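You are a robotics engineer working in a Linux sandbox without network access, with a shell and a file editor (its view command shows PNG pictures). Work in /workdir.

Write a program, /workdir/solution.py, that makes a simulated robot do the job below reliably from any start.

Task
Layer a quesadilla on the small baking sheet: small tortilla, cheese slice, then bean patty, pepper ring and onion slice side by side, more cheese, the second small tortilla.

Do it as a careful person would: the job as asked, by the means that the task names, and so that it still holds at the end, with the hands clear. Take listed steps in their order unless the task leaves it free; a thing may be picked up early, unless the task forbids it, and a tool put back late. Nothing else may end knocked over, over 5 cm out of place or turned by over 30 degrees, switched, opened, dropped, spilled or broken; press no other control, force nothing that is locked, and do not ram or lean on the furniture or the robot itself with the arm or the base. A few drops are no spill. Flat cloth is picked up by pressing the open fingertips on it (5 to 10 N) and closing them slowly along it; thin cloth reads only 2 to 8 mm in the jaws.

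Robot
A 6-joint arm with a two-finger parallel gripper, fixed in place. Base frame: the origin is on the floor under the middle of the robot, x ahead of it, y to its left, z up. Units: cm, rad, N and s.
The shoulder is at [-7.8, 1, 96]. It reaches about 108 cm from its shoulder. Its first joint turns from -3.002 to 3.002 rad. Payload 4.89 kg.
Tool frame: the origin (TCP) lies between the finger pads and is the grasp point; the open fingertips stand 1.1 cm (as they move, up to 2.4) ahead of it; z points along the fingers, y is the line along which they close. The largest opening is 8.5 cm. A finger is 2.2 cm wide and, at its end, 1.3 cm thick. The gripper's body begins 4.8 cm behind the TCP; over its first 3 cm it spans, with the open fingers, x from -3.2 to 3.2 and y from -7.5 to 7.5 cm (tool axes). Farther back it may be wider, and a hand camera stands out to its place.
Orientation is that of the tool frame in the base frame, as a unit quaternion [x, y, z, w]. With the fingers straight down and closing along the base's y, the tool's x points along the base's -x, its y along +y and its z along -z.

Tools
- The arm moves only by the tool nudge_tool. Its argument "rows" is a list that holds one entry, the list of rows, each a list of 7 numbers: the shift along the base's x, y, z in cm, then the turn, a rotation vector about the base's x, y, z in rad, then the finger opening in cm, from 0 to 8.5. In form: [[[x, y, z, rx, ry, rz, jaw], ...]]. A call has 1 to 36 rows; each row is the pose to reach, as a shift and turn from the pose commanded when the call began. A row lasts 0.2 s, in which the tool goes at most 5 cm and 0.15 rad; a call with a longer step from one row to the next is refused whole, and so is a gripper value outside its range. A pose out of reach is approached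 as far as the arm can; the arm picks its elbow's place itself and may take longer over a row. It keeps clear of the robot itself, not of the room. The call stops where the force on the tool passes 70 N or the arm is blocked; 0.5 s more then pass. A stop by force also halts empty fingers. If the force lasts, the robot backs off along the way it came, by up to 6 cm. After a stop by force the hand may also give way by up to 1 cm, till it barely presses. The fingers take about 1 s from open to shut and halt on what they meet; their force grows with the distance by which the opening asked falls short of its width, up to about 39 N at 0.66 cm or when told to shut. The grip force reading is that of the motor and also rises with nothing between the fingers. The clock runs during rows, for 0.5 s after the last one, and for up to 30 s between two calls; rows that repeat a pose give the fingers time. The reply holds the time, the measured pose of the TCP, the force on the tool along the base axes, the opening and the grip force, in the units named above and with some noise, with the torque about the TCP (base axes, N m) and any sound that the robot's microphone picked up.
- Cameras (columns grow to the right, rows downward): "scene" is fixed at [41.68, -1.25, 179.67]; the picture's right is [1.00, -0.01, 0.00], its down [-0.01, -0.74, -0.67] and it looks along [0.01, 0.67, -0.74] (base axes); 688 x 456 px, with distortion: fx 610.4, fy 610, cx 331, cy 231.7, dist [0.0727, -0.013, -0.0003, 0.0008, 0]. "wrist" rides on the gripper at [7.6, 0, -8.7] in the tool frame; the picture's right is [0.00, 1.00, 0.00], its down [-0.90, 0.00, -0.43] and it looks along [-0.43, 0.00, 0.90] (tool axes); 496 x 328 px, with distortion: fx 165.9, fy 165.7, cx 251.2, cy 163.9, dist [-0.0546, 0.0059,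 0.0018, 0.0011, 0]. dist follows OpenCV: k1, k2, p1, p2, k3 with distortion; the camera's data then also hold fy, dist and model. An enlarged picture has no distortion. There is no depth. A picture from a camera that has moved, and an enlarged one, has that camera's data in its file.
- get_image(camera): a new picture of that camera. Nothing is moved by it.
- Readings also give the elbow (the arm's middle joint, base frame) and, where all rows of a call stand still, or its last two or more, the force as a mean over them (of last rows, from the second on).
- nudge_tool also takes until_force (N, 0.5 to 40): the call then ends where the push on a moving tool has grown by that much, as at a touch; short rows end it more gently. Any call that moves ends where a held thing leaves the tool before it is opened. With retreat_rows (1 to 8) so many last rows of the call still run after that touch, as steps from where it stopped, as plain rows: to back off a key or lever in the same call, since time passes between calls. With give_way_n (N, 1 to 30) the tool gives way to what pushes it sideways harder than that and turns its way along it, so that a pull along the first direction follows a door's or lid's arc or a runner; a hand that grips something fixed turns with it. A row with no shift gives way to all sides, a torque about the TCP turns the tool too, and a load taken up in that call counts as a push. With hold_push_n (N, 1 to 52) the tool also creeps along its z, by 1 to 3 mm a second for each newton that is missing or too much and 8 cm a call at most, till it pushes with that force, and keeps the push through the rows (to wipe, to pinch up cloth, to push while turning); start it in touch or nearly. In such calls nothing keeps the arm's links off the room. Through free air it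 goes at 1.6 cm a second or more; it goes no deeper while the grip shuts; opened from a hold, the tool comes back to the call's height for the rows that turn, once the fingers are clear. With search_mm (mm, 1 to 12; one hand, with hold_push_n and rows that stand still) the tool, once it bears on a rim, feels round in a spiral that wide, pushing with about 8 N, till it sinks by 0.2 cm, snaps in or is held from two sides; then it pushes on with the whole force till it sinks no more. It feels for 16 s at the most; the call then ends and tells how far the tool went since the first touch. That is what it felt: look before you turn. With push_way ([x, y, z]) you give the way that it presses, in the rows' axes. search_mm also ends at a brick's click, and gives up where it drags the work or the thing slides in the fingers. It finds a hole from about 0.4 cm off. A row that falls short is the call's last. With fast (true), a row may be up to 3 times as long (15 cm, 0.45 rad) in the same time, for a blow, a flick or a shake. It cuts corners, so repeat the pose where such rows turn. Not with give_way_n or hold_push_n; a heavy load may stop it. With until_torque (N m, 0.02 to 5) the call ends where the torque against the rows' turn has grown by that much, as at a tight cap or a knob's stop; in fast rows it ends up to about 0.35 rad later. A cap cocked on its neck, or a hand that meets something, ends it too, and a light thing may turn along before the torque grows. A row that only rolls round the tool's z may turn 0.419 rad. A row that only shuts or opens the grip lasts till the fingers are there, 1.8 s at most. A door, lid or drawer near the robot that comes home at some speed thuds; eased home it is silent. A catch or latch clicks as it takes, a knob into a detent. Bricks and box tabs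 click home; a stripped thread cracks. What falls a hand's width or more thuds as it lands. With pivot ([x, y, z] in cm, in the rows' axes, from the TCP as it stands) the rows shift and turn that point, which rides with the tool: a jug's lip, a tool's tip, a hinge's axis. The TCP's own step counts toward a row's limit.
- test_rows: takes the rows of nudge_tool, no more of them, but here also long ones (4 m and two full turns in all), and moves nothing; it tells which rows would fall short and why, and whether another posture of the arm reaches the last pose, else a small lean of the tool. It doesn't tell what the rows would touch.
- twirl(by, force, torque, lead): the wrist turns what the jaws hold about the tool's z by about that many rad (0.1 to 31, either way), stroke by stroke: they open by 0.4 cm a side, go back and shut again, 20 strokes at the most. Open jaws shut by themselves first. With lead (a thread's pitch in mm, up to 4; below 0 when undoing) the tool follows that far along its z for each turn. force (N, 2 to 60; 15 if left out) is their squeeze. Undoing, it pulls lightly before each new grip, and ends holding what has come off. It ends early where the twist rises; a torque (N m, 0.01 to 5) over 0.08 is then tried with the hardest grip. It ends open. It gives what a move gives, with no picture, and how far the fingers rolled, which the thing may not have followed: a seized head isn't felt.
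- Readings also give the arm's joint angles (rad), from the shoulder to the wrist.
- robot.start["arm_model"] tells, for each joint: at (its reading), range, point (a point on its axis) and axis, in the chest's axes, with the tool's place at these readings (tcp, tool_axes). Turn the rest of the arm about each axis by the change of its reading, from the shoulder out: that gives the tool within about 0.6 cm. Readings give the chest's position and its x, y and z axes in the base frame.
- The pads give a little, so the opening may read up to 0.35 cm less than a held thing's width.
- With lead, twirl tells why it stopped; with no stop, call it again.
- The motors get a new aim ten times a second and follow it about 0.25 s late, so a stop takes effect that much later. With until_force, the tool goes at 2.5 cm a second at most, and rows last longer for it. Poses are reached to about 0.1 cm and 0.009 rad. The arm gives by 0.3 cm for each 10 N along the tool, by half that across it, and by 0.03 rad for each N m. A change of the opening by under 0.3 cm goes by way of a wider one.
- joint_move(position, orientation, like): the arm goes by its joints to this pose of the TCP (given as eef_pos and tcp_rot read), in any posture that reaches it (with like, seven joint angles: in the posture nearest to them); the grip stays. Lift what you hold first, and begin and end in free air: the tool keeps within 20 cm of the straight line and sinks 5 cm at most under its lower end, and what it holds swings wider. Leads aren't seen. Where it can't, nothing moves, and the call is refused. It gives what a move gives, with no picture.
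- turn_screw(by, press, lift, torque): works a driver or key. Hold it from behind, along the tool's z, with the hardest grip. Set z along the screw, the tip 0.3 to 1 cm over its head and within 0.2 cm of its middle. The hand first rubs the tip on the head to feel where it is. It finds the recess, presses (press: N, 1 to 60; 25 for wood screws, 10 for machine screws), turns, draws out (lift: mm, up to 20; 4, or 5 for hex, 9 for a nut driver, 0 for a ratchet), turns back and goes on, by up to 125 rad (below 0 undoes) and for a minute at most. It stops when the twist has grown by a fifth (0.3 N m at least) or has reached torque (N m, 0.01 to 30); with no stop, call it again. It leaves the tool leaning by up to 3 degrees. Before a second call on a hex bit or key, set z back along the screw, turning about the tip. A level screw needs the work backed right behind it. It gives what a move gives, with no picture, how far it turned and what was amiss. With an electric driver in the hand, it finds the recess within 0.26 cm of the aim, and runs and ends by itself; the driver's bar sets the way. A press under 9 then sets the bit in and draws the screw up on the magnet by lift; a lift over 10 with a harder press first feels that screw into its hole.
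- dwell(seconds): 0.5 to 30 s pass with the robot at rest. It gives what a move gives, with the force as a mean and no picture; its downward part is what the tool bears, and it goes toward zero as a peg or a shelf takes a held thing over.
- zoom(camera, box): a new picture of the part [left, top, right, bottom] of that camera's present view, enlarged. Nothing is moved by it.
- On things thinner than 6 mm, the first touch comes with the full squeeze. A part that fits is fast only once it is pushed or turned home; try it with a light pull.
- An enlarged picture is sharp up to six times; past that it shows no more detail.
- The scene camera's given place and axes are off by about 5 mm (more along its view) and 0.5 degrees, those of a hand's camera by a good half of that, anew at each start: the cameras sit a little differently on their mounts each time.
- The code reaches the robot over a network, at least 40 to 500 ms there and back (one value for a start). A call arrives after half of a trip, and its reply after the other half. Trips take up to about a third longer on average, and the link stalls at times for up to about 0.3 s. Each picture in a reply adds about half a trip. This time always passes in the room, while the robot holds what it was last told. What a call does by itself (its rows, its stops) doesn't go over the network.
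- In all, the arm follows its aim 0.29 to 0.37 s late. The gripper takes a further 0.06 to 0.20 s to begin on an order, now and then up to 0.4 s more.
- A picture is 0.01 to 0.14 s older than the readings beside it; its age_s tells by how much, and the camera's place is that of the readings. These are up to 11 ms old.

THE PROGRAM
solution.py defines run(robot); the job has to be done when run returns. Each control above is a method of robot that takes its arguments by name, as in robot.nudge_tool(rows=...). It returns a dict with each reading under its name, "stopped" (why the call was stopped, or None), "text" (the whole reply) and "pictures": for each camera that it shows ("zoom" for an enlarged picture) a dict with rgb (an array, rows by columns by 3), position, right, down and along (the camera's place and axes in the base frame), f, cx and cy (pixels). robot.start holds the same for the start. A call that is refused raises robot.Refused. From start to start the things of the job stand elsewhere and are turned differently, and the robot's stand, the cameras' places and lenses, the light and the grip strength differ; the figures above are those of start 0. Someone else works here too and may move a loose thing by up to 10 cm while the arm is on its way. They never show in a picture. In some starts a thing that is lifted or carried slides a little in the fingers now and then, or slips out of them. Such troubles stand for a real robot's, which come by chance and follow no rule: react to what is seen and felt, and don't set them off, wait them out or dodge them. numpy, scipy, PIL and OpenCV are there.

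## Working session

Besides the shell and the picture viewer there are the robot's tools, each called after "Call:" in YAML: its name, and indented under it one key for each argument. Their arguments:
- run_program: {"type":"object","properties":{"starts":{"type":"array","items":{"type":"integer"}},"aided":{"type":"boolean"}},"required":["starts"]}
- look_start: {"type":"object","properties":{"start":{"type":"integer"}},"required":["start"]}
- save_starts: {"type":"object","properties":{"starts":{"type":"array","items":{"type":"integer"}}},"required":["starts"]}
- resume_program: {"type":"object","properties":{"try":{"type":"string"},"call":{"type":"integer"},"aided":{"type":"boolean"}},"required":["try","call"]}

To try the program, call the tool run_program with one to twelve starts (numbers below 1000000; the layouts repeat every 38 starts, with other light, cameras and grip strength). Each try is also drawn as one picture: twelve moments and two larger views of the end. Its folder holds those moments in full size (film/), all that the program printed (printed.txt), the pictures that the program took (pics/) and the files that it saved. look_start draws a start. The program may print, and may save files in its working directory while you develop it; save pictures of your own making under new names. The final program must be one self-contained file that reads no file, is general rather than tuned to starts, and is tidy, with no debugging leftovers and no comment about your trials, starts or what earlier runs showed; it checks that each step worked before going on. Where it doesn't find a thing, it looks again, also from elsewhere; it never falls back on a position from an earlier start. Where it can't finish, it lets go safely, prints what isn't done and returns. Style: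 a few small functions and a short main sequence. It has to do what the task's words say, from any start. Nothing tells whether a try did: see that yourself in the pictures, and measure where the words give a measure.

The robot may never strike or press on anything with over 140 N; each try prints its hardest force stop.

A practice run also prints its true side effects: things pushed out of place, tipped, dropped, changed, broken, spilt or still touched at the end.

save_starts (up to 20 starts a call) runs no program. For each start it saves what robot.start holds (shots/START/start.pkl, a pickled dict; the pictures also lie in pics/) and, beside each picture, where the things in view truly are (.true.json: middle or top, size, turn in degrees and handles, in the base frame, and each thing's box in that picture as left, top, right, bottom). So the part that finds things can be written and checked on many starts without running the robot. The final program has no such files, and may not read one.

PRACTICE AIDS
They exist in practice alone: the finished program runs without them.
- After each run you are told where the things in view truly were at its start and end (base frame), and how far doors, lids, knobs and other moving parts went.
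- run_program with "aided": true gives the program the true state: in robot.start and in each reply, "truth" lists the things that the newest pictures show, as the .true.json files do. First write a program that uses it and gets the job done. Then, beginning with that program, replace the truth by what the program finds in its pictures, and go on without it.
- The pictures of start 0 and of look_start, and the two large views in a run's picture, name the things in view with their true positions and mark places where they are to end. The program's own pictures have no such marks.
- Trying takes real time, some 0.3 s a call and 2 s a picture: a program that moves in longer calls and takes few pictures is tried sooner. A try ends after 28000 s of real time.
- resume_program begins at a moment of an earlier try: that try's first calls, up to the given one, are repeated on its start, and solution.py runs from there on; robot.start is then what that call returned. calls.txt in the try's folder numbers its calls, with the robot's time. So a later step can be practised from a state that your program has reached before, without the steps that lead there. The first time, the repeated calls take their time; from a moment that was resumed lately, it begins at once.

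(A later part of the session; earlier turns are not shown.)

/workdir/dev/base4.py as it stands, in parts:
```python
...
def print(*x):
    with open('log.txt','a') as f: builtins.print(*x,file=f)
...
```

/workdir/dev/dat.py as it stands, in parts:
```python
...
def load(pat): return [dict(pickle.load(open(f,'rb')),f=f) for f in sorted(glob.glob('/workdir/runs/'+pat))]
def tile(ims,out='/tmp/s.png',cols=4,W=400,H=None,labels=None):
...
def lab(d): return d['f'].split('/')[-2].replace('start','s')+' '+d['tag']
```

View /tmp/s.png

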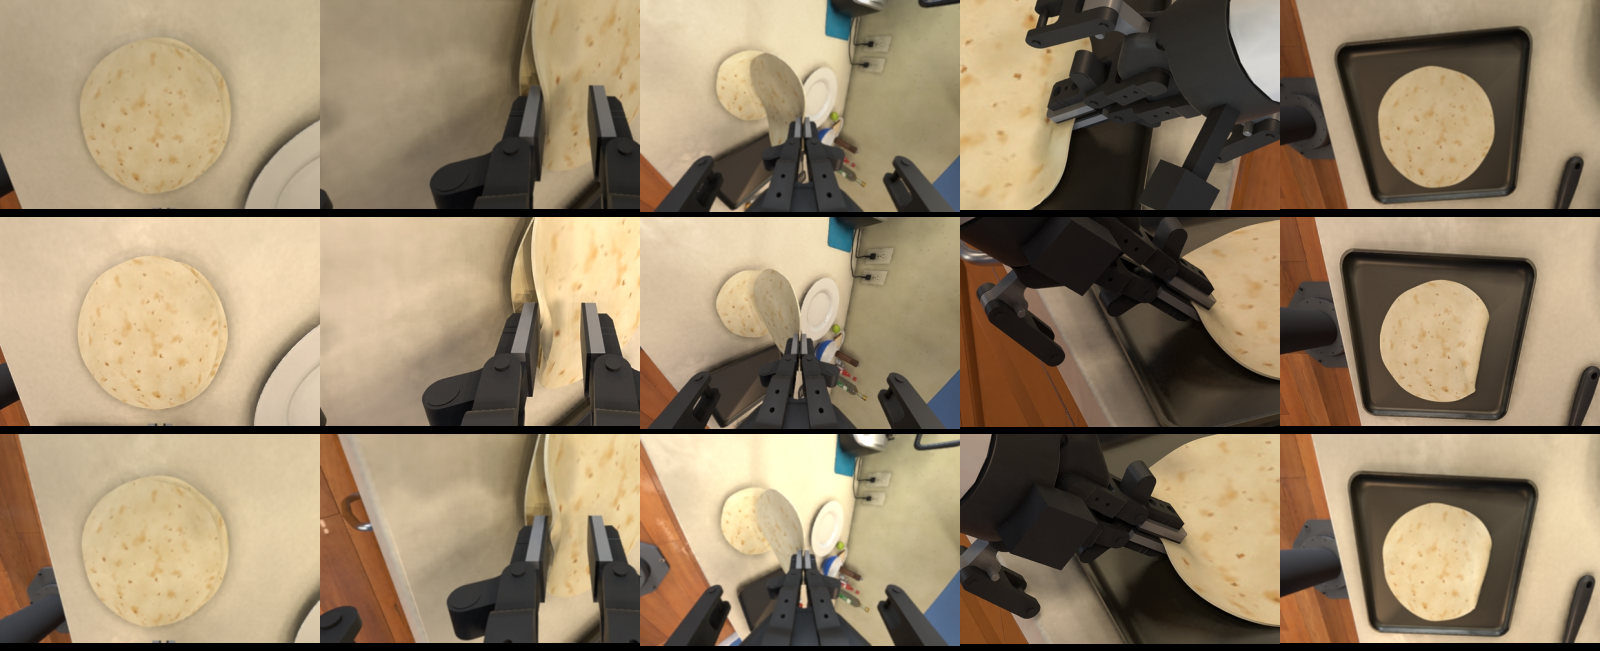

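```bash
cd /workdir/dev; ls; cat lib.py; cat base4.py; cat e10.py; cat mk.sh; cat dat.py; cat sheet.py
```

```text
base4.py
dat.py
e1.py
e10.py
e2.py
e3.py
e4.py
e5.py
e6.py
e7.py
e8.py
e9.py
lib.py
mk.sh
sheet.py
import numpy as np, cv2, time
from scipy.spatial.transform import Rotation as Rot

def frame(yaw, tilt=0.0, lean=0.0):
    """Fingers down, camera towards the robot's side of heading yaw."""
    return Rot.from_euler('z', yaw) * Rot.from_euler('y', -lean) * Rot.from_euler('x', tilt) * Rot.from_quat([0, 1, 0, 0])

def edge_frame(heading, pitch, side=1):
    """Fingers point along heading, pitch below level; they close in the upright plane."""
    h = np.array([np.cos(heading), np.sin(heading), 0]); up = np.array([0, 0, 1.0])
    z = h*np.cos(pitch) - up*np.sin(pitch)
    y = side*(h*np.sin(pitch) + up*np.cos(pitch))
    return Rot.from_matrix(np.c_[np.cross(y, z), y, z])

class Arm:
    def __init__(s, robot):
        s.r = robot; s.jaw = min(8.5, robot.start['finger_gap']); s.take(robot.start); s.n = 0
        s.truth = robot.start.get('truth')
    def take(s, rep):
        s.rep = rep
        if 'eef_pos' in rep:
            s.p = np.array(rep['eef_pos'], float); s.R = Rot.from_quat(rep['tcp_rot'])
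        if rep.get('truth'): s.truth = rep['truth']
        return rep
    def path(s, poses, v=4.0, w=0.12, hold=0, **kw):
        pts = []; p0, R0, j0 = s.p, s.R, s.jaw
        for p, R, j in poses:
            p = p0 if p is None else np.array(p, float); R = R0 if R is None else R; j = j0 if j is None else j
            rv = (R*R0.inv()).as_rotvec()
            n = max(1, int(np.ceil(max(np.linalg.norm(p-p0)/v, np.linalg.norm(rv)/w))))
            for k in range(1, n+1):
                pts.append((p0+(p-p0)*k/n, Rot.from_rotvec(rv*k/n)*R0, j0+(j-j0)*k/n))
            p0, R0, j0 = p, R, j
        pts += [pts[-1]]*hold
        while pts:
            part, pts = pts[:36], pts[36:]
            rows = [[*map(float, p-s.p), *map(float, (R*s.R.inv()).as_rotvec()), float(np.clip(j, 0, 8.5))] for p, R, j in part]
            rep = s.take(s.r.nudge_tool(rows=[rows], **kw)); s.jaw = part[-1][2]
            if rep['stopped']: break
        return rep
    def go(s, p=None, R=None, jaw=None, **kw):
        return s.path([(p, R, jaw)], **kw)
    def by(s, d, **kw):
        return s.go(s.p+np.array(d), **kw)
    def grip(s, jaw, n=1, **kw):
        rows = [[0, 0, 0, 0, 0, 0, float(s.jaw+(jaw-s.jaw)*(k+1)/n)] for k in range(n)]
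        s.jaw = jaw
        return s.take(s.r.nudge_tool(rows=[rows], **kw))
    def say(s, tag):
        r = s.rep
        print(tag, 't', r['time'], 'p', r['eef_pos'], 'F', r['contact_force'], 'T', r['wrist_torque'], 'gap', r['finger_gap'], 'ff', r['finger_force'], r['stopped'])
    def things(s, name):
        t = s.truth['things'] if isinstance(s.truth, dict) else s.truth
        return [x for x in t if name in x['name']]
    def zoom(s, P, size=14, cam='scene', tag=None):
        c = s.r.start['pictures']['scene'] if cam == 'scene' else None
        d = np.array(P)-c['position']; zc = d@c['along']
        u, v = c['cx']+c['f']*(d@c['right'])/zc, c['cy']+c['f']*(d@c['down'])/zc
        h = c['f']*size/zc
        box = [max(0, u-h), max(0, v-h*.66), min(688, u+h), min(456, v+h*.66)]
        rep = s.r.zoom(camera=cam, box=[int(b) for b in box])
        if rep.get('truth'): s.truth = rep['truth']
        return rep

def tr(a, name):
    for t in a.things(name): print('   ', t['name'], t['centre'], t.get('corners', ''), t.get('top_z', ''))
def unit(h): return np.array([np.cos(h), np.sin(h), 0.0])
Z = np.array([0, 0, 1.0])
def at(p, z): return np.array([p[0], p[1], z], float)
TIP = 2.4
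def tcp_for(E, R): return np.array(E) - TIP*R.as_matrix()[:, 2]
def tip_of(a): return a.p + TIP*a.R.as_matrix()[:, 2]

import pickle, builtins
def print(*x):
    with open('log.txt','a') as f: builtins.print(*x,file=f)
CAM = np.array([7.6, 0, -8.7]); TOP = 91.5
def tipoff(g): return 2.43-5.7*(1-np.sqrt(1-((g/2-0.59)/5.7)**2))
def reach_ok(p, R, margin=1.5):
    z = R.as_matrix()[:, 2]; W = np.array(p)-24.2*z-[6, 0, 96]
    rho = np.hypot(*W[:2]); az = np.arctan2(W[1], W[0])-np.arcsin(13.3/rho)
    n = unit(az+np.pi/2); ax = np.cross(z, n); ax /= np.linalg.norm(ax)
    if ax@unit(az) < 0: ax = -ax
    return np.linalg.norm(W-13.3*n-10*ax) < 81.7-margin
def leaned(p, yaw, lean):
    az = np.arctan2(p[1], p[0]-6)
    return Rot.from_rotvec(-lean*unit(az+np.pi/2))*frame(yaw)
def snap(a, tag, P=None, r=12):
    if P is None: rep = a.r.get_image(camera='wrist')
    else:
        M = a.R.as_matrix(); q = (np.array([np.array(P)+unit(t)*r for t in np.arange(0, 6.28, .4)])-a.p)@M-CAM
        d = np.maximum(q@[-0.43, 0, 0.903], 1); u = 251+166*q[:, 1]/d; v = 164+166*(q@[-0.903, 0, -0.43])/d
        rep = a.r.zoom(camera='wrist', box=[int(max(0, u.min())), int(max(0, v.min())), int(min(496, u.max())), int(min(328, v.max()))])
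    a.truth = rep['truth']; a.n += 1
    pickle.dump(dict(tag=tag, pic=list(rep['pictures'].values())[0], truth=rep['truth'], p=a.p, q=a.R.as_quat(), gap=a.rep['finger_gap'], P=P, r=r), open(f'd{a.n:02d}_{tag}.pkl', 'wb'))
    for t in rep['truth']:
        k = t['name']
        if 'size' in t:
            if k in a.seen and np.linalg.norm(np.array(a.seen[k])-t['centre']) > 0.5: print('  moved', tag, k, a.seen[k], t['centre'], t['tilt'])
            a.seen[k] = t['centre']
def look(a, tag, P, yaw, dist=26, r=12, jaw=None):
    for lean in np.arange(0, 0.7, 0.05):
        R = leaned(P, yaw, lean); p = np.array(P)-R.apply(dist*np.array([-0.12, 0, 0.993])+CAM)
        if reach_ok(p, R): break
    a.go(p, R, jaw); snap(a, tag, P, r)
def near(a, name, P): return min(a.things(name), key=lambda t: np.linalg.norm(np.array(t['centre'])-P))
def cen(t): return np.array(t['centre'])
def edge_grip(a, tag, edge, h, depth, top, pitch=np.radians(45), g=2.2):
    u = unit(h); R = edge_frame(h, pitch, 1); y = R.as_matrix()[:, 1]
    P = tcp_for(at(edge+u*depth, TOP+1.0)+y*g/2, R)
    a.go(P-u*2.5+Z*6, R, g); a.go(P-u*2.5+Z*0.6, v=2); snap(a, tag+'pre', edge+u*4, 10)
    a.by(-Z*1.5, v=0.2, until_force=2.5); a.say('counter'); print('  counter at', a.p[2]-P[2]+TOP+0.08)
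    P[2] = a.p[2]+0.12
    a.path([(at(a.p, P[2]), None, None), (P, None, None)], v=0.5, until_force=4); a.say('in')
    a.go(tcp_for(at(edge+u*(depth+0.1), top+0.2), R), jaw=0.6, v=0.15); a.grip(0); a.say('shut')
def lay(a, tag, far, h, length, z0, zend, ahead, hang):
    u = unit(h); R = edge_frame(h, a.pitch, 1)
    a.go(tcp_for(at(far-u*ahead+u*0.7, z0+hang+1.2), R), R, v=2); snap(a, tag+'over', at(far-u*length/2, z0), 15); tr(a, tag[:4]); a.say('over')
    a.path([(tcp_for(at(far-u*ahead, z0+hang-0.5), R), None, None), (tcp_for(at(far-u*length, zend), R), None, None)], v=0.8); a.say('laid')
def scoop(a, edge, h, top):
    u = unit(h); R = edge_frame(h, np.radians(45), 1); y = R.as_matrix()[:, 1]; g = 2.0
    def P(d, z, g=g): return tcp_for(at(edge+u*d, z)+y*g/2, R)
    a.go(P(-1.5, 99), R, g); a.go(P(-1.5, 93), v=2)
    a.by(-Z*1.5, v=0.2, until_force=2.5); z = 92.18+a.p[2]-P(0, 92.18)[2]
    a.path([(P(-1.2, z+0.12), None, None), (P(0.25, z+0.12), None, None), (P(0.6, z+0.9), None, None), (P(0.8, z+1.7), None, None), (P(1.6, z+2.1), None, None)], v=0.2)
    snap(a, 'under', edge, 5)
    a.go(P(1.6, z+2.1, 0.5), jaw=0.5, v=0.2); a.grip(0); a.say('shut')
def run(robot):
    a = Arm(robot); a.seen = {}
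    S = cen(a.things('sheet')[0]); c = cen(a.things('tortilla')[-1]); c0 = cen(a.things('tortilla')[0])
    H = np.radians(45); u = unit(H); side = H-np.pi/2
    R = edge_frame(H, np.radians(80)); g = c-u*2
    a.go(tcp_for(at(g, 101), R), R, 0.4); a.go(tcp_for(at(g, 95), R))
    a.by([0, 0, -2.5], v=0.2, until_force=2)
    a.by(-u*(1.05+(c-c0)@u), v=0.2, hold_push_n=2, push_way=[0, 0, -1])
    a.by(Z*4)
    look(a, 'slid', c, side, 22, 11); T = a.things('tort')
    print('bottom', cen(T[0])-c0, 'top', cen(T[-1])-c); c = cen(T[-1])
    scoop(a, c-u*8.15, H, 93.3)
    a.path([(a.p+Z*4+u*1, None, None), (a.p+Z*16+u*5, None, None)], v=1.5); a.say('lift'); a.pitch = np.radians(45); snap(a, 'held')
    R = a.R
    a.go(tcp_for(at(S+u*7.5, 107.7), R), v=2)
    a.path([(tcp_for(at(S+u*6.8, 106), R), None, None), (tcp_for(at(S-u*3.5, 96.2), R), None, None)], v=0.8)
    for k in range(1, 5):
        a.go(tcp_for(at(S-u*(3.5+k*.75), 96.2-k*.7), R), v=0.4); print('  step', k, cen(a.things('sheet')[0])-S, a.rep['contact_force'])
    a.zoom(at(S-u*10, 94), 9)
    a.go(a.p+(u+Z)*0.45, jaw=1.5, v=0.2); print('  open', cen(a.things('sheet')[0])-S); a.by(-u*1.8+Z*1.0, v=0.5); print('  back', cen(a.things('sheet')[0])-S); a.by(Z*5)
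    look(a, 'laid', at(S, 92), side, 28, 13, 3); t = near(a, 'tortilla', S); c = cen(t); S = cen(a.things('sheet')[0])
    print('off', round((c-S)@u, 1), round((c-S)@unit(H+np.pi/2), 1), 'top', t['top_z'], 'sheet', S)
#!/bin/bash
cat /workdir/dev/lib.py "$@" > /workdir/solution.py
import pickle,glob,numpy as np,cv2,sys
from scipy.spatial.transform import Rotation as Rot
def load(pat): return [dict(pickle.load(open(f,'rb')),f=f) for f in sorted(glob.glob('/workdir/runs/'+pat))]
def tile(ims,out='/tmp/s.png',cols=4,W=400,H=None,labels=None):
    H=H or int(W*.68); o=[]
    for i,im in enumerate(ims):
        s=min(W/im.shape[1],H/im.shape[0]); im=cv2.resize(im,None,fx=s,fy=s,interpolation=cv2.INTER_AREA if s<1 else cv2.INTER_CUBIC)[:H,:W]
        if im.ndim==2: im=np.dstack([im]*3)
        im=cv2.copyMakeBorder(np.ascontiguousarray(im[:,:,::-1]),0,H-im.shape[0],0,W-im.shape[1],0)
        if labels: cv2.putText(im,labels[i],(3,14),0,0.45,(0,0,255),1)
        o.append(im)
    while len(o)%cols: o.append(o[0]*0)
    cv2.imwrite(out,np.vstack([np.hstack(o[k:k+cols]) for k in range(0,len(o),cols)]))
def lab(d): return d['f'].split('/')[-2].replace('start','s')+' '+d['tag']
import sys,glob,cv2,numpy as np,os
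def sheet(files,out,cols=3,W=640):
    ims=[]
    for f in files:
        im=cv2.imread(f); h=int(W*0.68)
        s=min(W/im.shape[1],h/im.shape[0]); im=cv2.resize(im,None,fx=s,fy=s,interpolation=cv2.INTER_AREA if s<1 else cv2.INTER_CUBIC)
        im=cv2.copyMakeBorder(im,0,h-im.shape[0],0,W-im.shape[1],0)
        cv2.putText(im,'/'.join(f.split('/')[-3:]).replace('/pics','').replace('.png',''),(5,18),0,0.55,(0,0,255),2); ims.append(im)
    while len(ims)%cols: ims.append(ims[0]*0)
    cv2.imwrite(out,np.vstack([np.hstack(ims[k:k+cols]) for k in range(0,len(ims),cols)]))
if __name__=='__main__':
    d=sorted(glob.glob(f'/workdir/runs/{sys.argv[1]}*'))[-1]
    pat=sys.argv[2] if len(sys.argv)>2 else '*'
    fs=[f for f in sorted(glob.glob(d+f'/pics/{pat}.png')) if '/000_' not in f]
    if len(sys.argv)>3: fs=eval('fs['+sys.argv[3]+']')
    n=len(fs); sheet(fs,'/tmp/s.png',cols=2 if n<=4 else 3 if n<=9 else 4,W=640 if n<=4 else 520 if n<=9 else 400); print(n,d)
```

```bash
cd /workdir/dev; cat e4.py; cat ../shots/0/pics/000_scene.true.json; ls ../runs | tr '\n' ' '
```

```text
import pickle, builtins
def print(*x):
    with open('log.txt','a') as f: builtins.print(*x,file=f)
CAM = np.array([7.6, 0, -8.7]); TOP = 91.5
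def tipoff(g): return 2.43-5.7*(1-np.sqrt(1-((g/2-0.59)/5.7)**2))
def reach_ok(p, R, margin=1.5):
    z = R.as_matrix()[:, 2]; W = np.array(p)-24.2*z-[6, 0, 96]
    rho = np.hypot(*W[:2]); az = np.arctan2(W[1], W[0])-np.arcsin(13.3/rho)
    n = unit(az+np.pi/2); ax = np.cross(z, n); ax /= np.linalg.norm(ax)
    if ax@unit(az) < 0: ax = -ax
    return np.linalg.norm(W-13.3*n-10*ax) < 81.7-margin
def leaned(p, yaw, lean):
    az = np.arctan2(p[1], p[0]-6)
    return Rot.from_rotvec(-lean*unit(az+np.pi/2))*frame(yaw)
def snap(a, tag, P=None, r=12):
    if P is None: rep = a.r.get_image(camera='wrist')
    else:
        M = a.R.as_matrix(); q = (np.array([np.array(P)+unit(t)*r for t in np.arange(0, 6.28, .4)])-a.p)@M-CAM
        d = np.maximum(q@[-0.43, 0, 0.903], 1); u = 251+166*q[:, 1]/d; v = 164+166*(q@[-0.903, 0, -0.43])/d
        rep = a.r.zoom(camera='wrist', box=[int(max(0, u.min())), int(max(0, v.min())), int(min(496, u.max())), int(min(328, v.max()))])
    a.truth = rep['truth']; a.n += 1
    pickle.dump(dict(tag=tag, pic=list(rep['pictures'].values())[0], truth=rep['truth'], p=a.p, q=a.R.as_quat(), gap=a.rep['finger_gap'], P=P, r=r), open(f'd{a.n:02d}_{tag}.pkl', 'wb'))
    for t in rep['truth']:
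        k = t['name']
        if 'size' in t:
            if k in a.seen and np.linalg.norm(np.array(a.seen[k])-t['centre']) > 0.5: print('  moved', tag, k, a.seen[k], t['centre'], t['tilt'])
            a.seen[k] = t['centre']
def look(a, tag, P, yaw, dist=26, r=12, jaw=None):
    for lean in np.arange(0, 0.7, 0.05):
        R = leaned(P, yaw, lean); p = np.array(P)-R.apply(dist*np.array([-0.12, 0, 0.993])+CAM)
        if reach_ok(p, R): break
    a.go(p, R, jaw); snap(a, tag, P, r)
def near(a, name, P): return min(a.things(name), key=lambda t: np.linalg.norm(np.array(t['centre'])-P))
def cen(t): return np.array(t['centre'])
def edge_grip(a, tag, edge, h, depth, top, pitch=np.radians(45), g=2.2):
    u = unit(h); R = edge_frame(h, pitch, 1); y = R.as_matrix()[:, 1]
    P = tcp_for(at(edge+u*depth, TOP+1.0)+y*g/2, R)
    a.go(P-u*2.5+Z*6, R, g); a.go(P-u*2.5+Z*0.6, v=2); snap(a, tag+'pre', edge+u*4, 10)
    a.by(-Z*1.5, v=0.2, until_force=2.5); a.say('counter'); print('  counter at', a.p[2]-P[2]+TOP+0.08)
    P[2] = a.p[2]+0.25
    a.path([(at(a.p, P[2]), None, None), (P, None, None)], v=0.5, until_force=4); a.say('in')
    a.go(tcp_for(at(edge+u*(depth+0.1), top+0.2), R), jaw=0.6, v=0.15); a.grip(0); a.say('shut')
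def lay(a, tag, far, h, length, z0, zend, ahead, hang):
    u = unit(h); R = edge_frame(h, a.pitch, 1)
    a.go(tcp_for(at(far-u*ahead+u*0.7, z0+hang+1.2), R), R, v=2); snap(a, tag+'over', at(far-u*length/2, z0), 15); tr(a, tag[:4]); a.say('over')
    a.path([(tcp_for(at(far-u*ahead, z0+hang-0.5), R), None, None), (tcp_for(at(far-u*length, zend), R), None, None)], v=0.8); a.say('laid')
def run(robot):
    a = Arm(robot); a.seen = {}
    pos = {k: cen(a.things(k)[-1]) for k in ['tortilla', 'sheet', 'patty', 'ring', 'onion']}
    chs = [cen(t) for t in a.things('cheese')]
    H = np.radians(45); u = unit(H); side = H-np.pi/2
    look(a, 'sheet', pos['sheet'], side, 36, 17); S = cen(a.things('sheet')[0])
    look(a, 'stack', pos['tortilla'], side, 26, 11); c = cen(max(a.things('tortilla'), key=lambda t: t['centre'][2]))
    hp = np.arctan2(c[1], c[0]-6); up = unit(hp)
    g = c-up*5.0; R = edge_frame(hp, np.pi/2)
    a.go(at(g, 98.5), R, 3.0); snap(a, 'stackpre', c, 10)
    a.by([0, 0, -3.5], v=0.3, until_force=3); a.say('touch')
    a.grip(0, n=12, hold_push_n=6); a.say('pinch')
    a.pitch = np.radians(75); R = edge_frame(hp, a.pitch)
    a.path([(a.p+Z*3, None, None), (tcp_for(at(c, 108), R), R, None)], v=1.5); a.say('lift')
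    a.pitch = np.radians(90)
    lay(a, 'tort1', S+u*8.2, H, 11.2, 92, 93.6, 0.0, 13.5)
    a.by([0, 0, -3], v=0.3, until_force=3); a.say('down')
    a.go(a.p-u*2.0, jaw=3.4, v=0.17, hold_push_n=5); a.say('spread'); a.by(Z*4)
    look(a, 'laid1', at(S, 92), side, 34, 16, 8.5); tr(a, 'tort'); T = cen(near(a, 'tortilla', S)); print('  off', T-S)
    def cheese(i, T, z0, zend):
        look(a, f'cheese{i}', chs[i], side, 24, 11); t = near(a, 'cheese', chs[i]); c = cen(t); k = np.array(t['corners'])
        mids = (k+np.roll(k, 1, 0))/2; e = mids[np.argmin(mids@u)]; h = np.arctan2(*(c-e)[1::-1])
        edge_grip(a, f'cheese{i}', e, h, 1.0, 93.0)
        a.path([(a.p+Z*3+unit(h)*0.5, None, None), (a.p+Z*9+unit(h)*2, None, None)], v=1.5); a.say('lift'); snap(a, f'cheese{i}held')
        a.pitch = np.radians(45)
        lay(a, f'cheese{i}', T+u*4, H, 7.1, z0, zend, 2.3, 6.3)
        a.go(a.p+(u+Z)*0.45, jaw=1.5, v=0.2); a.by(-u*2+Z*0.4, v=0.5); a.by(Z*5)
        look(a, f'laidcheese{i}', at(T, z0), side, 28, 14, 8.5); C = cen(near(a, 'cheese', T)); tr(a, 'cheese'); print('  off', C-T); tr(a,'tort')
        return C
    C = cheese(0, T, 92.1, 93.3)
    v = unit(H+np.pi/2)
    for k, spot, yaw in [('patty', u*2.3+v*2.95, H), ('ring', u*2.3-v*3.0, side), ('onion', -u*2.8, H)]:
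        P = pos[k]; az = np.arctan2(P[1], P[0]-6)
        look(a, k, P, az, 22, 11, 7.2); t = a.things(k)[0]; P = cen(t)
        for lean in np.arange(0, 0.7, 0.04):
            R = leaned(P, az, lean)
            if reach_ok(P+Z*6, R): break
        E = at(P, t['foot_top_z'][0]+0.2+1.1*np.sin(lean)); zt = R.as_matrix()[:, 2]
        a.go(E-zt*2.03+Z*4.5, R); snap(a, k+'pre', P, 8); P2 = cen(a.things(k)[0]); E[:2] = P2[:2]
        a.go(E-zt*2.03+Z*4.5); a.go(E-zt*2.03, v=1, until_force=5); a.say('down')
        a.grip(t['size'][1]-0.55); a.say('grip'); a.by(Z*5, v=1.5); a.say('lift'); snap(a, k+'held', P+Z*5, 8)
        R = Rot.from_euler('z', yaw-az)*R; zt = R.as_matrix()[:, 2]
        a.go(at(C+spot, 98)-zt*2.03, R, v=3); snap(a, k+'over', at(C, 92.3), 14)
        a.go(at(C+spot, 93.2)-zt*2.03, v=2); a.by(-Z*1.5, v=0.25, until_force=2); a.say('set')
        a.grip(t['size'][1]+0.9); a.by(Z*5, v=1.5)
        look(a, 'laid'+k, at(C, 93), yaw, 26, 13); tr(a,'tort'); print('  off', cen(a.things(k)[0])-C-spot, a.things(k)[0]['foot_top_z'])
    cheese(1, C, 93.5, 94.7)
    look(a, 'tort2', pos['tortilla'], side, 26, 11); c = cen(near(a, 'tortilla', pos['tortilla']))
    edge_grip(a, 'tort2', c-u*8.2, H, 1.5, 93.3)
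    a.path([(a.p+Z*4+u*1, None, None), (a.p+Z*17+u*6, None, None)], v=1.5); a.say('lift')
    lay(a, 'tort2', T+u*8.4, H, 14.3, 92.2, 94.6, 1.6, 14.5)
    a.go(a.p+(u+Z)*0.45, jaw=1.5, v=0.2); a.by(-u*2.2+Z*0.8, v=0.5); a.by(Z*5)
    look(a, 'end', at(T, 93), side, 32, 16, 8.5); tr(a, 'tort'); tr(a, 'cheese')
    print('  off', cen(max([t for t in a.things('tort') if np.linalg.norm(cen(t)-T)<8], key=lambda t:t['centre'][2]))-T)
    a.zoom(T, 13)
{"time_s": 0.0, "things": [{"name": "small tortilla", "centre": [28.0, 89.1, 93.3], "corners": [[29.3, 97.3, 93.2], [20.4, 92.0, 93.2], [25.0, 81.2, 93.0], [36.2, 87.2, 93.1]], "top_z": 93.4, "box": [222, 183, 304, 214]}, {"name": "small tortilla", "centre": [28.1, 89.7, 93.5], "corners": [[29.9, 97.5, 93.4], [20.2, 92.1, 93.3], [26.4, 81.4, 93.4], [36.3, 88.6, 93.4]], "top_z": 93.6, "box": [223, 155, 305, 211]}, {"name": "cheese slice", "centre": [53.0, 50.7, 93.0], "corners": [[58.7, 51.7, 93.0], [52.0, 56.3, 93.0], [47.4, 49.7, 93.0], [54.0, 45.1, 93.0]], "top_z": 93.0, "box": [367, 319, 436, 381]}, {"name": "cheese slice", "centre": [60.6, 44.8, 93.0], "corners": [[66.3, 45.3, 93.0], [60.1, 50.6, 93.0], [54.9, 44.3, 93.0], [61.1, 39.2, 93.0]], "top_z": 93.0, "box": [418, 349, 492, 418]}, {"name": "red pepper ring", "centre": [60.3, 62.5, 93.5], "size": [5.6, 5.4, 1.2], "yaw": -18.0, "tilt": 0, "foot_top_z": [92.9, 94.1], "box": [421, 273, 455, 303]}, {"name": "onion slice", "centre": [61.8, 54.2, 93.5], "size": [5.2, 5.2, 1.2], "yaw": -38.0, "tilt": 0, "foot_top_z": [92.9, 94.1], "box": [437, 313, 470, 344]}, {"name": "black bean patty", "centre": [70.3, 54.8, 93.5], "size": [5.4, 5.4, 1.2], "yaw": -38.0, "tilt": 0, "foot_top_z": [92.9, 94.0], "box": [487, 311, 522, 341]}, {"name": "small baking sheet", "centre": [42.5, 68.8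, 92.3], "size": [21.0, 23.0, 1.6], "yaw": -48.0, "tilt": 0, "foot_top_z": [91.5, 93.1], "box": [253, 202, 418, 334]}]}003_start1 004_start2 005_start2 006_start0 006_start30 007_start12 007_start13 007_start24 007_start3 007_start4 007_start5 007_start7 007_start8 008_start5 009_start5 010_start11 010_start9 011_start11 011_start14 011_start15 011_start9 012_start24 012_start9 013_start24 014_start15 014_start24 014_start9 
```

View /workdir/start0/pics/000_scene.png

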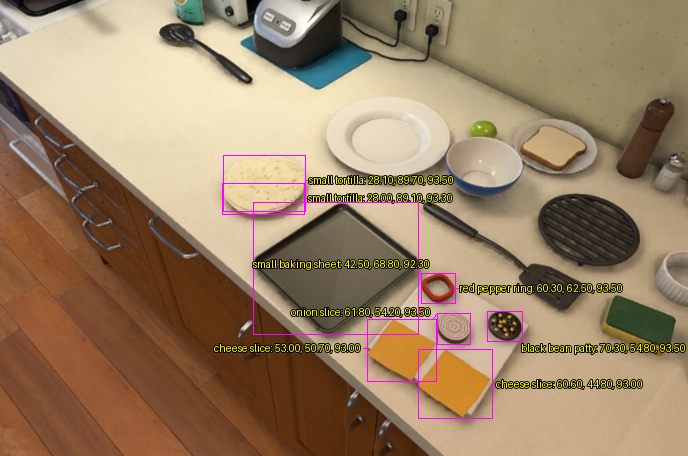

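```bash
cd /workdir/dev; for s in 9 15 24; do cat ../runs/014_start$s/log.txt; ls ../runs/014_start$s/ ../runs/014_start$s/pics | tr '\n' ' '; done; python -c "
from dat import *
D=load('014_*/d*held.pkl')+load('014_*/d*laid.pkl')
tile([d['pic']['rgb'] for d in D],cols=3,W=500,labels=[lab(d) for d in D])
for d in D: print(lab(d),d['p'],[ (t['centre'],t['corners']) for t in d['truth'] if 'tort' in t['name']])
"
```

```text
bottom [0. 0. 0.] top [-1.1 -1.1  0. ]
shut t 24.4 p [14.07, 63.63, 96.23] F [-0.2, 0.2, -0.5] T [0.02, -0.03, 0.0] gap 0.11 ff 27.2 None
lift t 27.4 p [17.6, 67.12, 112.24] F [-0.1, 0.3, -0.6] T [0.0, 0.04, 0.02] gap 0.11 ff 29.0 None
  step 1 [0. 0. 0.] [-0.5, -0.3, 0.3]
  step 2 [0. 0. 0.] [0.5, 0.2, 0.6]
  step 3 [0. 0. 0.] [0.4, -0.6, 0.2]
  step 4 [ 0.  -0.1  0. ] [1.3, 0.9, -0.1]
  open [-0.2 -0.2  0. ]
  back [-0.2 -0.2  0. ]
off -0.5 -0.2 top 93.4 sheet [40.5 51.6 92.3]
../runs/014_start9/: calls.txt d01_slid.pkl d02_under.pkl d03_held.pkl d04_laid.pkl film film.png log.txt pics printed.txt solution.py  ../runs/014_start9/pics: 000_scene.json 000_scene.png 000_wrist.json 000_wrist.png 008_zoom.json 008_zoom.png 015_zoom.json 015_zoom.png 020_wrist.json 020_wrist.png 028_zoom.json 028_zoom.png 035_zoom.json 035_zoom.png bottom [0. 0. 0.] top [-1. -1.  0.]
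shut t 26.9 p [29.96, 72.61, 96.29] F [-0.7, 0.7, -0.7] T [-0.01, -0.01, 0.0] gap 0.14 ff 34.0 None
lift t 29.9 p [33.58, 76.14, 112.22] F [-0.1, -0.3, -2.8] T [0.05, -0.07, 0.03] gap 0.2 ff 47.6 None
  step 1 [0. 0. 0.] [-0.7, -1.1, -0.2]
  step 2 [0. 0. 0.] [0.4, -0.1, 0.4]
  step 3 [0. 0. 0.] [-1.2, -0.5, 0.7]
  step 4 [-0.1 -0.1  0. ] [-0.2, -0.3, 0.0]
  open [-0.4 -0.4  0. ]
  back [-0.4 -0.4  0. ]
  moved laid small baking sheet [50.6, 58.0, 92.3] [50.2, 57.6, 92.3] 0
off -0.4 -0.4 top 92.2 sheet [50.2 57.6 92.3]
../runs/014_start15/: calls.txt d01_slid.pkl d02_under.pkl d03_held.pkl d04_laid.pkl film film.png log.txt pics printed.txt solution.py  ../runs/014_start15/pics: 000_scene.json 000_scene.png 000_wrist.json 000_wrist.png 009_zoom.json 009_zoom.png 016_zoom.json 016_zoom.png 021_wrist.json 021_wrist.png 029_zoom.json 029_zoom.png 036_zoom.json 036_zoom.png bottom [0. 0. 0.] top [-1.1 -1.   0. ]
shut t 27.1 p [27.1, 59.3, 96.24] F [0.1, 0.6, -0.3] T [-0.04, 0.0, 0.0] gap 0.17 ff 19.0 None
lift t 30.4 p [30.59, 62.76, 112.25] F [-0.3, 0.0, -0.8] T [0.01, 0.06, 0.01] gap 0.17 ff 17.3 None
  step 1 [0. 0. 0.] [0.2, 1.0, 0.2]
  step 2 [0. 0. 0.] [0.7, -0.5, 1.0]
  step 3 [0. 0. 0.] [0.6, -0.4, 0.1]
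  step 4 [-0.1 -0.2  0. ] [0.2, 0.3, 0.6]
  open [-0.3 -0.4  0. ]
  back [-0.3 -0.4  0. ]
  moved laid small baking sheet [46.1, 44.9, 92.3] [45.8, 44.5, 92.3] 0
off 0.0 0.1 top 93.6 sheet [45.8 44.5 92.3]
../runs/014_start24/: calls.txt d01_slid.pkl d02_under.pkl d03_held.pkl d04_laid.pkl film film.png log.txt pics printed.txt solution.py  ../runs/014_start24/pics: 000_scene.json 000_scene.png 000_wrist.json 000_wrist.png 009_zoom.json 009_zoom.png 016_zoom.json 016_zoom.png 021_wrist.json 021_wrist.png 030_zoom.json 030_zoom.png 036_zoom.json 036_zoom.png 014_s15 held [ 33.58  76.14 112.22] [([36.0, 79.2, 93.3], [[43.8, 81.8, 93.3], [35.1, 87.3, 93.2], [27.7, 78.3, 92.9], [38.1, 71.0, 93.1]]), ([34.9, 77.2, 103.8], [[28.9, 82.5, 105.3], [28.8, 82.5, 104.1], [39.3, 70.6, 105.0], [40.2, 72.3, 100.0]])]
014_s24 held [ 30.59  62.76 112.25] [([33.5, 65.6, 93.3], [[39.2, 71.6, 93.3], [29.4, 72.7, 93.2], [26.5, 60.9, 93.0], [39.1, 59.4, 93.1]]), ([32.5, 64.5, 103.8], [[39.1, 59.7, 102.5], [26.7, 70.4, 103.2], [26.7, 70.4, 103.2], [39.0, 59.6, 104.4]])]
014_s9 held [ 17.6   67.12 112.24] [([20.3, 70.3, 93.3], [[21.6, 78.5, 93.2], [11.9, 70.9, 92.9], [20.2, 62.0, 93.1], [28.3, 69.0, 93.3]]), ([19.3, 68.7, 104.0], [[25.8, 64.3, 101.5], [13.1, 74.1, 104.1], [13.1, 74.0, 104.7], [25.5, 63.3, 105.5]])]
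014_s15 laid [ 53.55  54.88 110.9 ] [([36.0, 79.2, 93.3], [[43.8, 81.8, 93.3], [35.1, 87.3, 93.2], [27.7, 78.3, 92.9], [38.1, 71.0, 93.1]]), ([50.2, 57.1, 92.0], [[58.3, 57.9, 92.0], [49.4, 65.4, 92.0], [41.9, 55.5, 92.0], [52.4, 49.1, 92.0]])]
014_s24 laid [ 49.2   41.94 111.14] [([33.5, 65.6, 93.3], [[39.2, 71.6, 93.3], [29.4, 72.7, 93.2], [26.5, 60.9, 93.0], [39.1, 59.4, 93.1]]), ([45.7, 44.6, 92.2], [[46.5, 52.7, 92.7], [37.7, 45.9, 92.0], [44.6, 36.6, 92.0], [53.8, 42.3, 92.5]])]
014_s9 laid [ 43.85  48.84 111.14] [([20.3, 70.3, 93.3], [[28.2, 72.5, 93.3], [20.3, 78.5, 93.2], [11.9, 69.7, 93.0], [22.0, 62.0, 93.1]]), ([40.3, 51.1, 92.2], [[41.7, 59.2, 93.2], [32.2, 52.7, 92.0], [38.9, 43.2, 92.0], [48.3, 49.1, 92.4]])]
```

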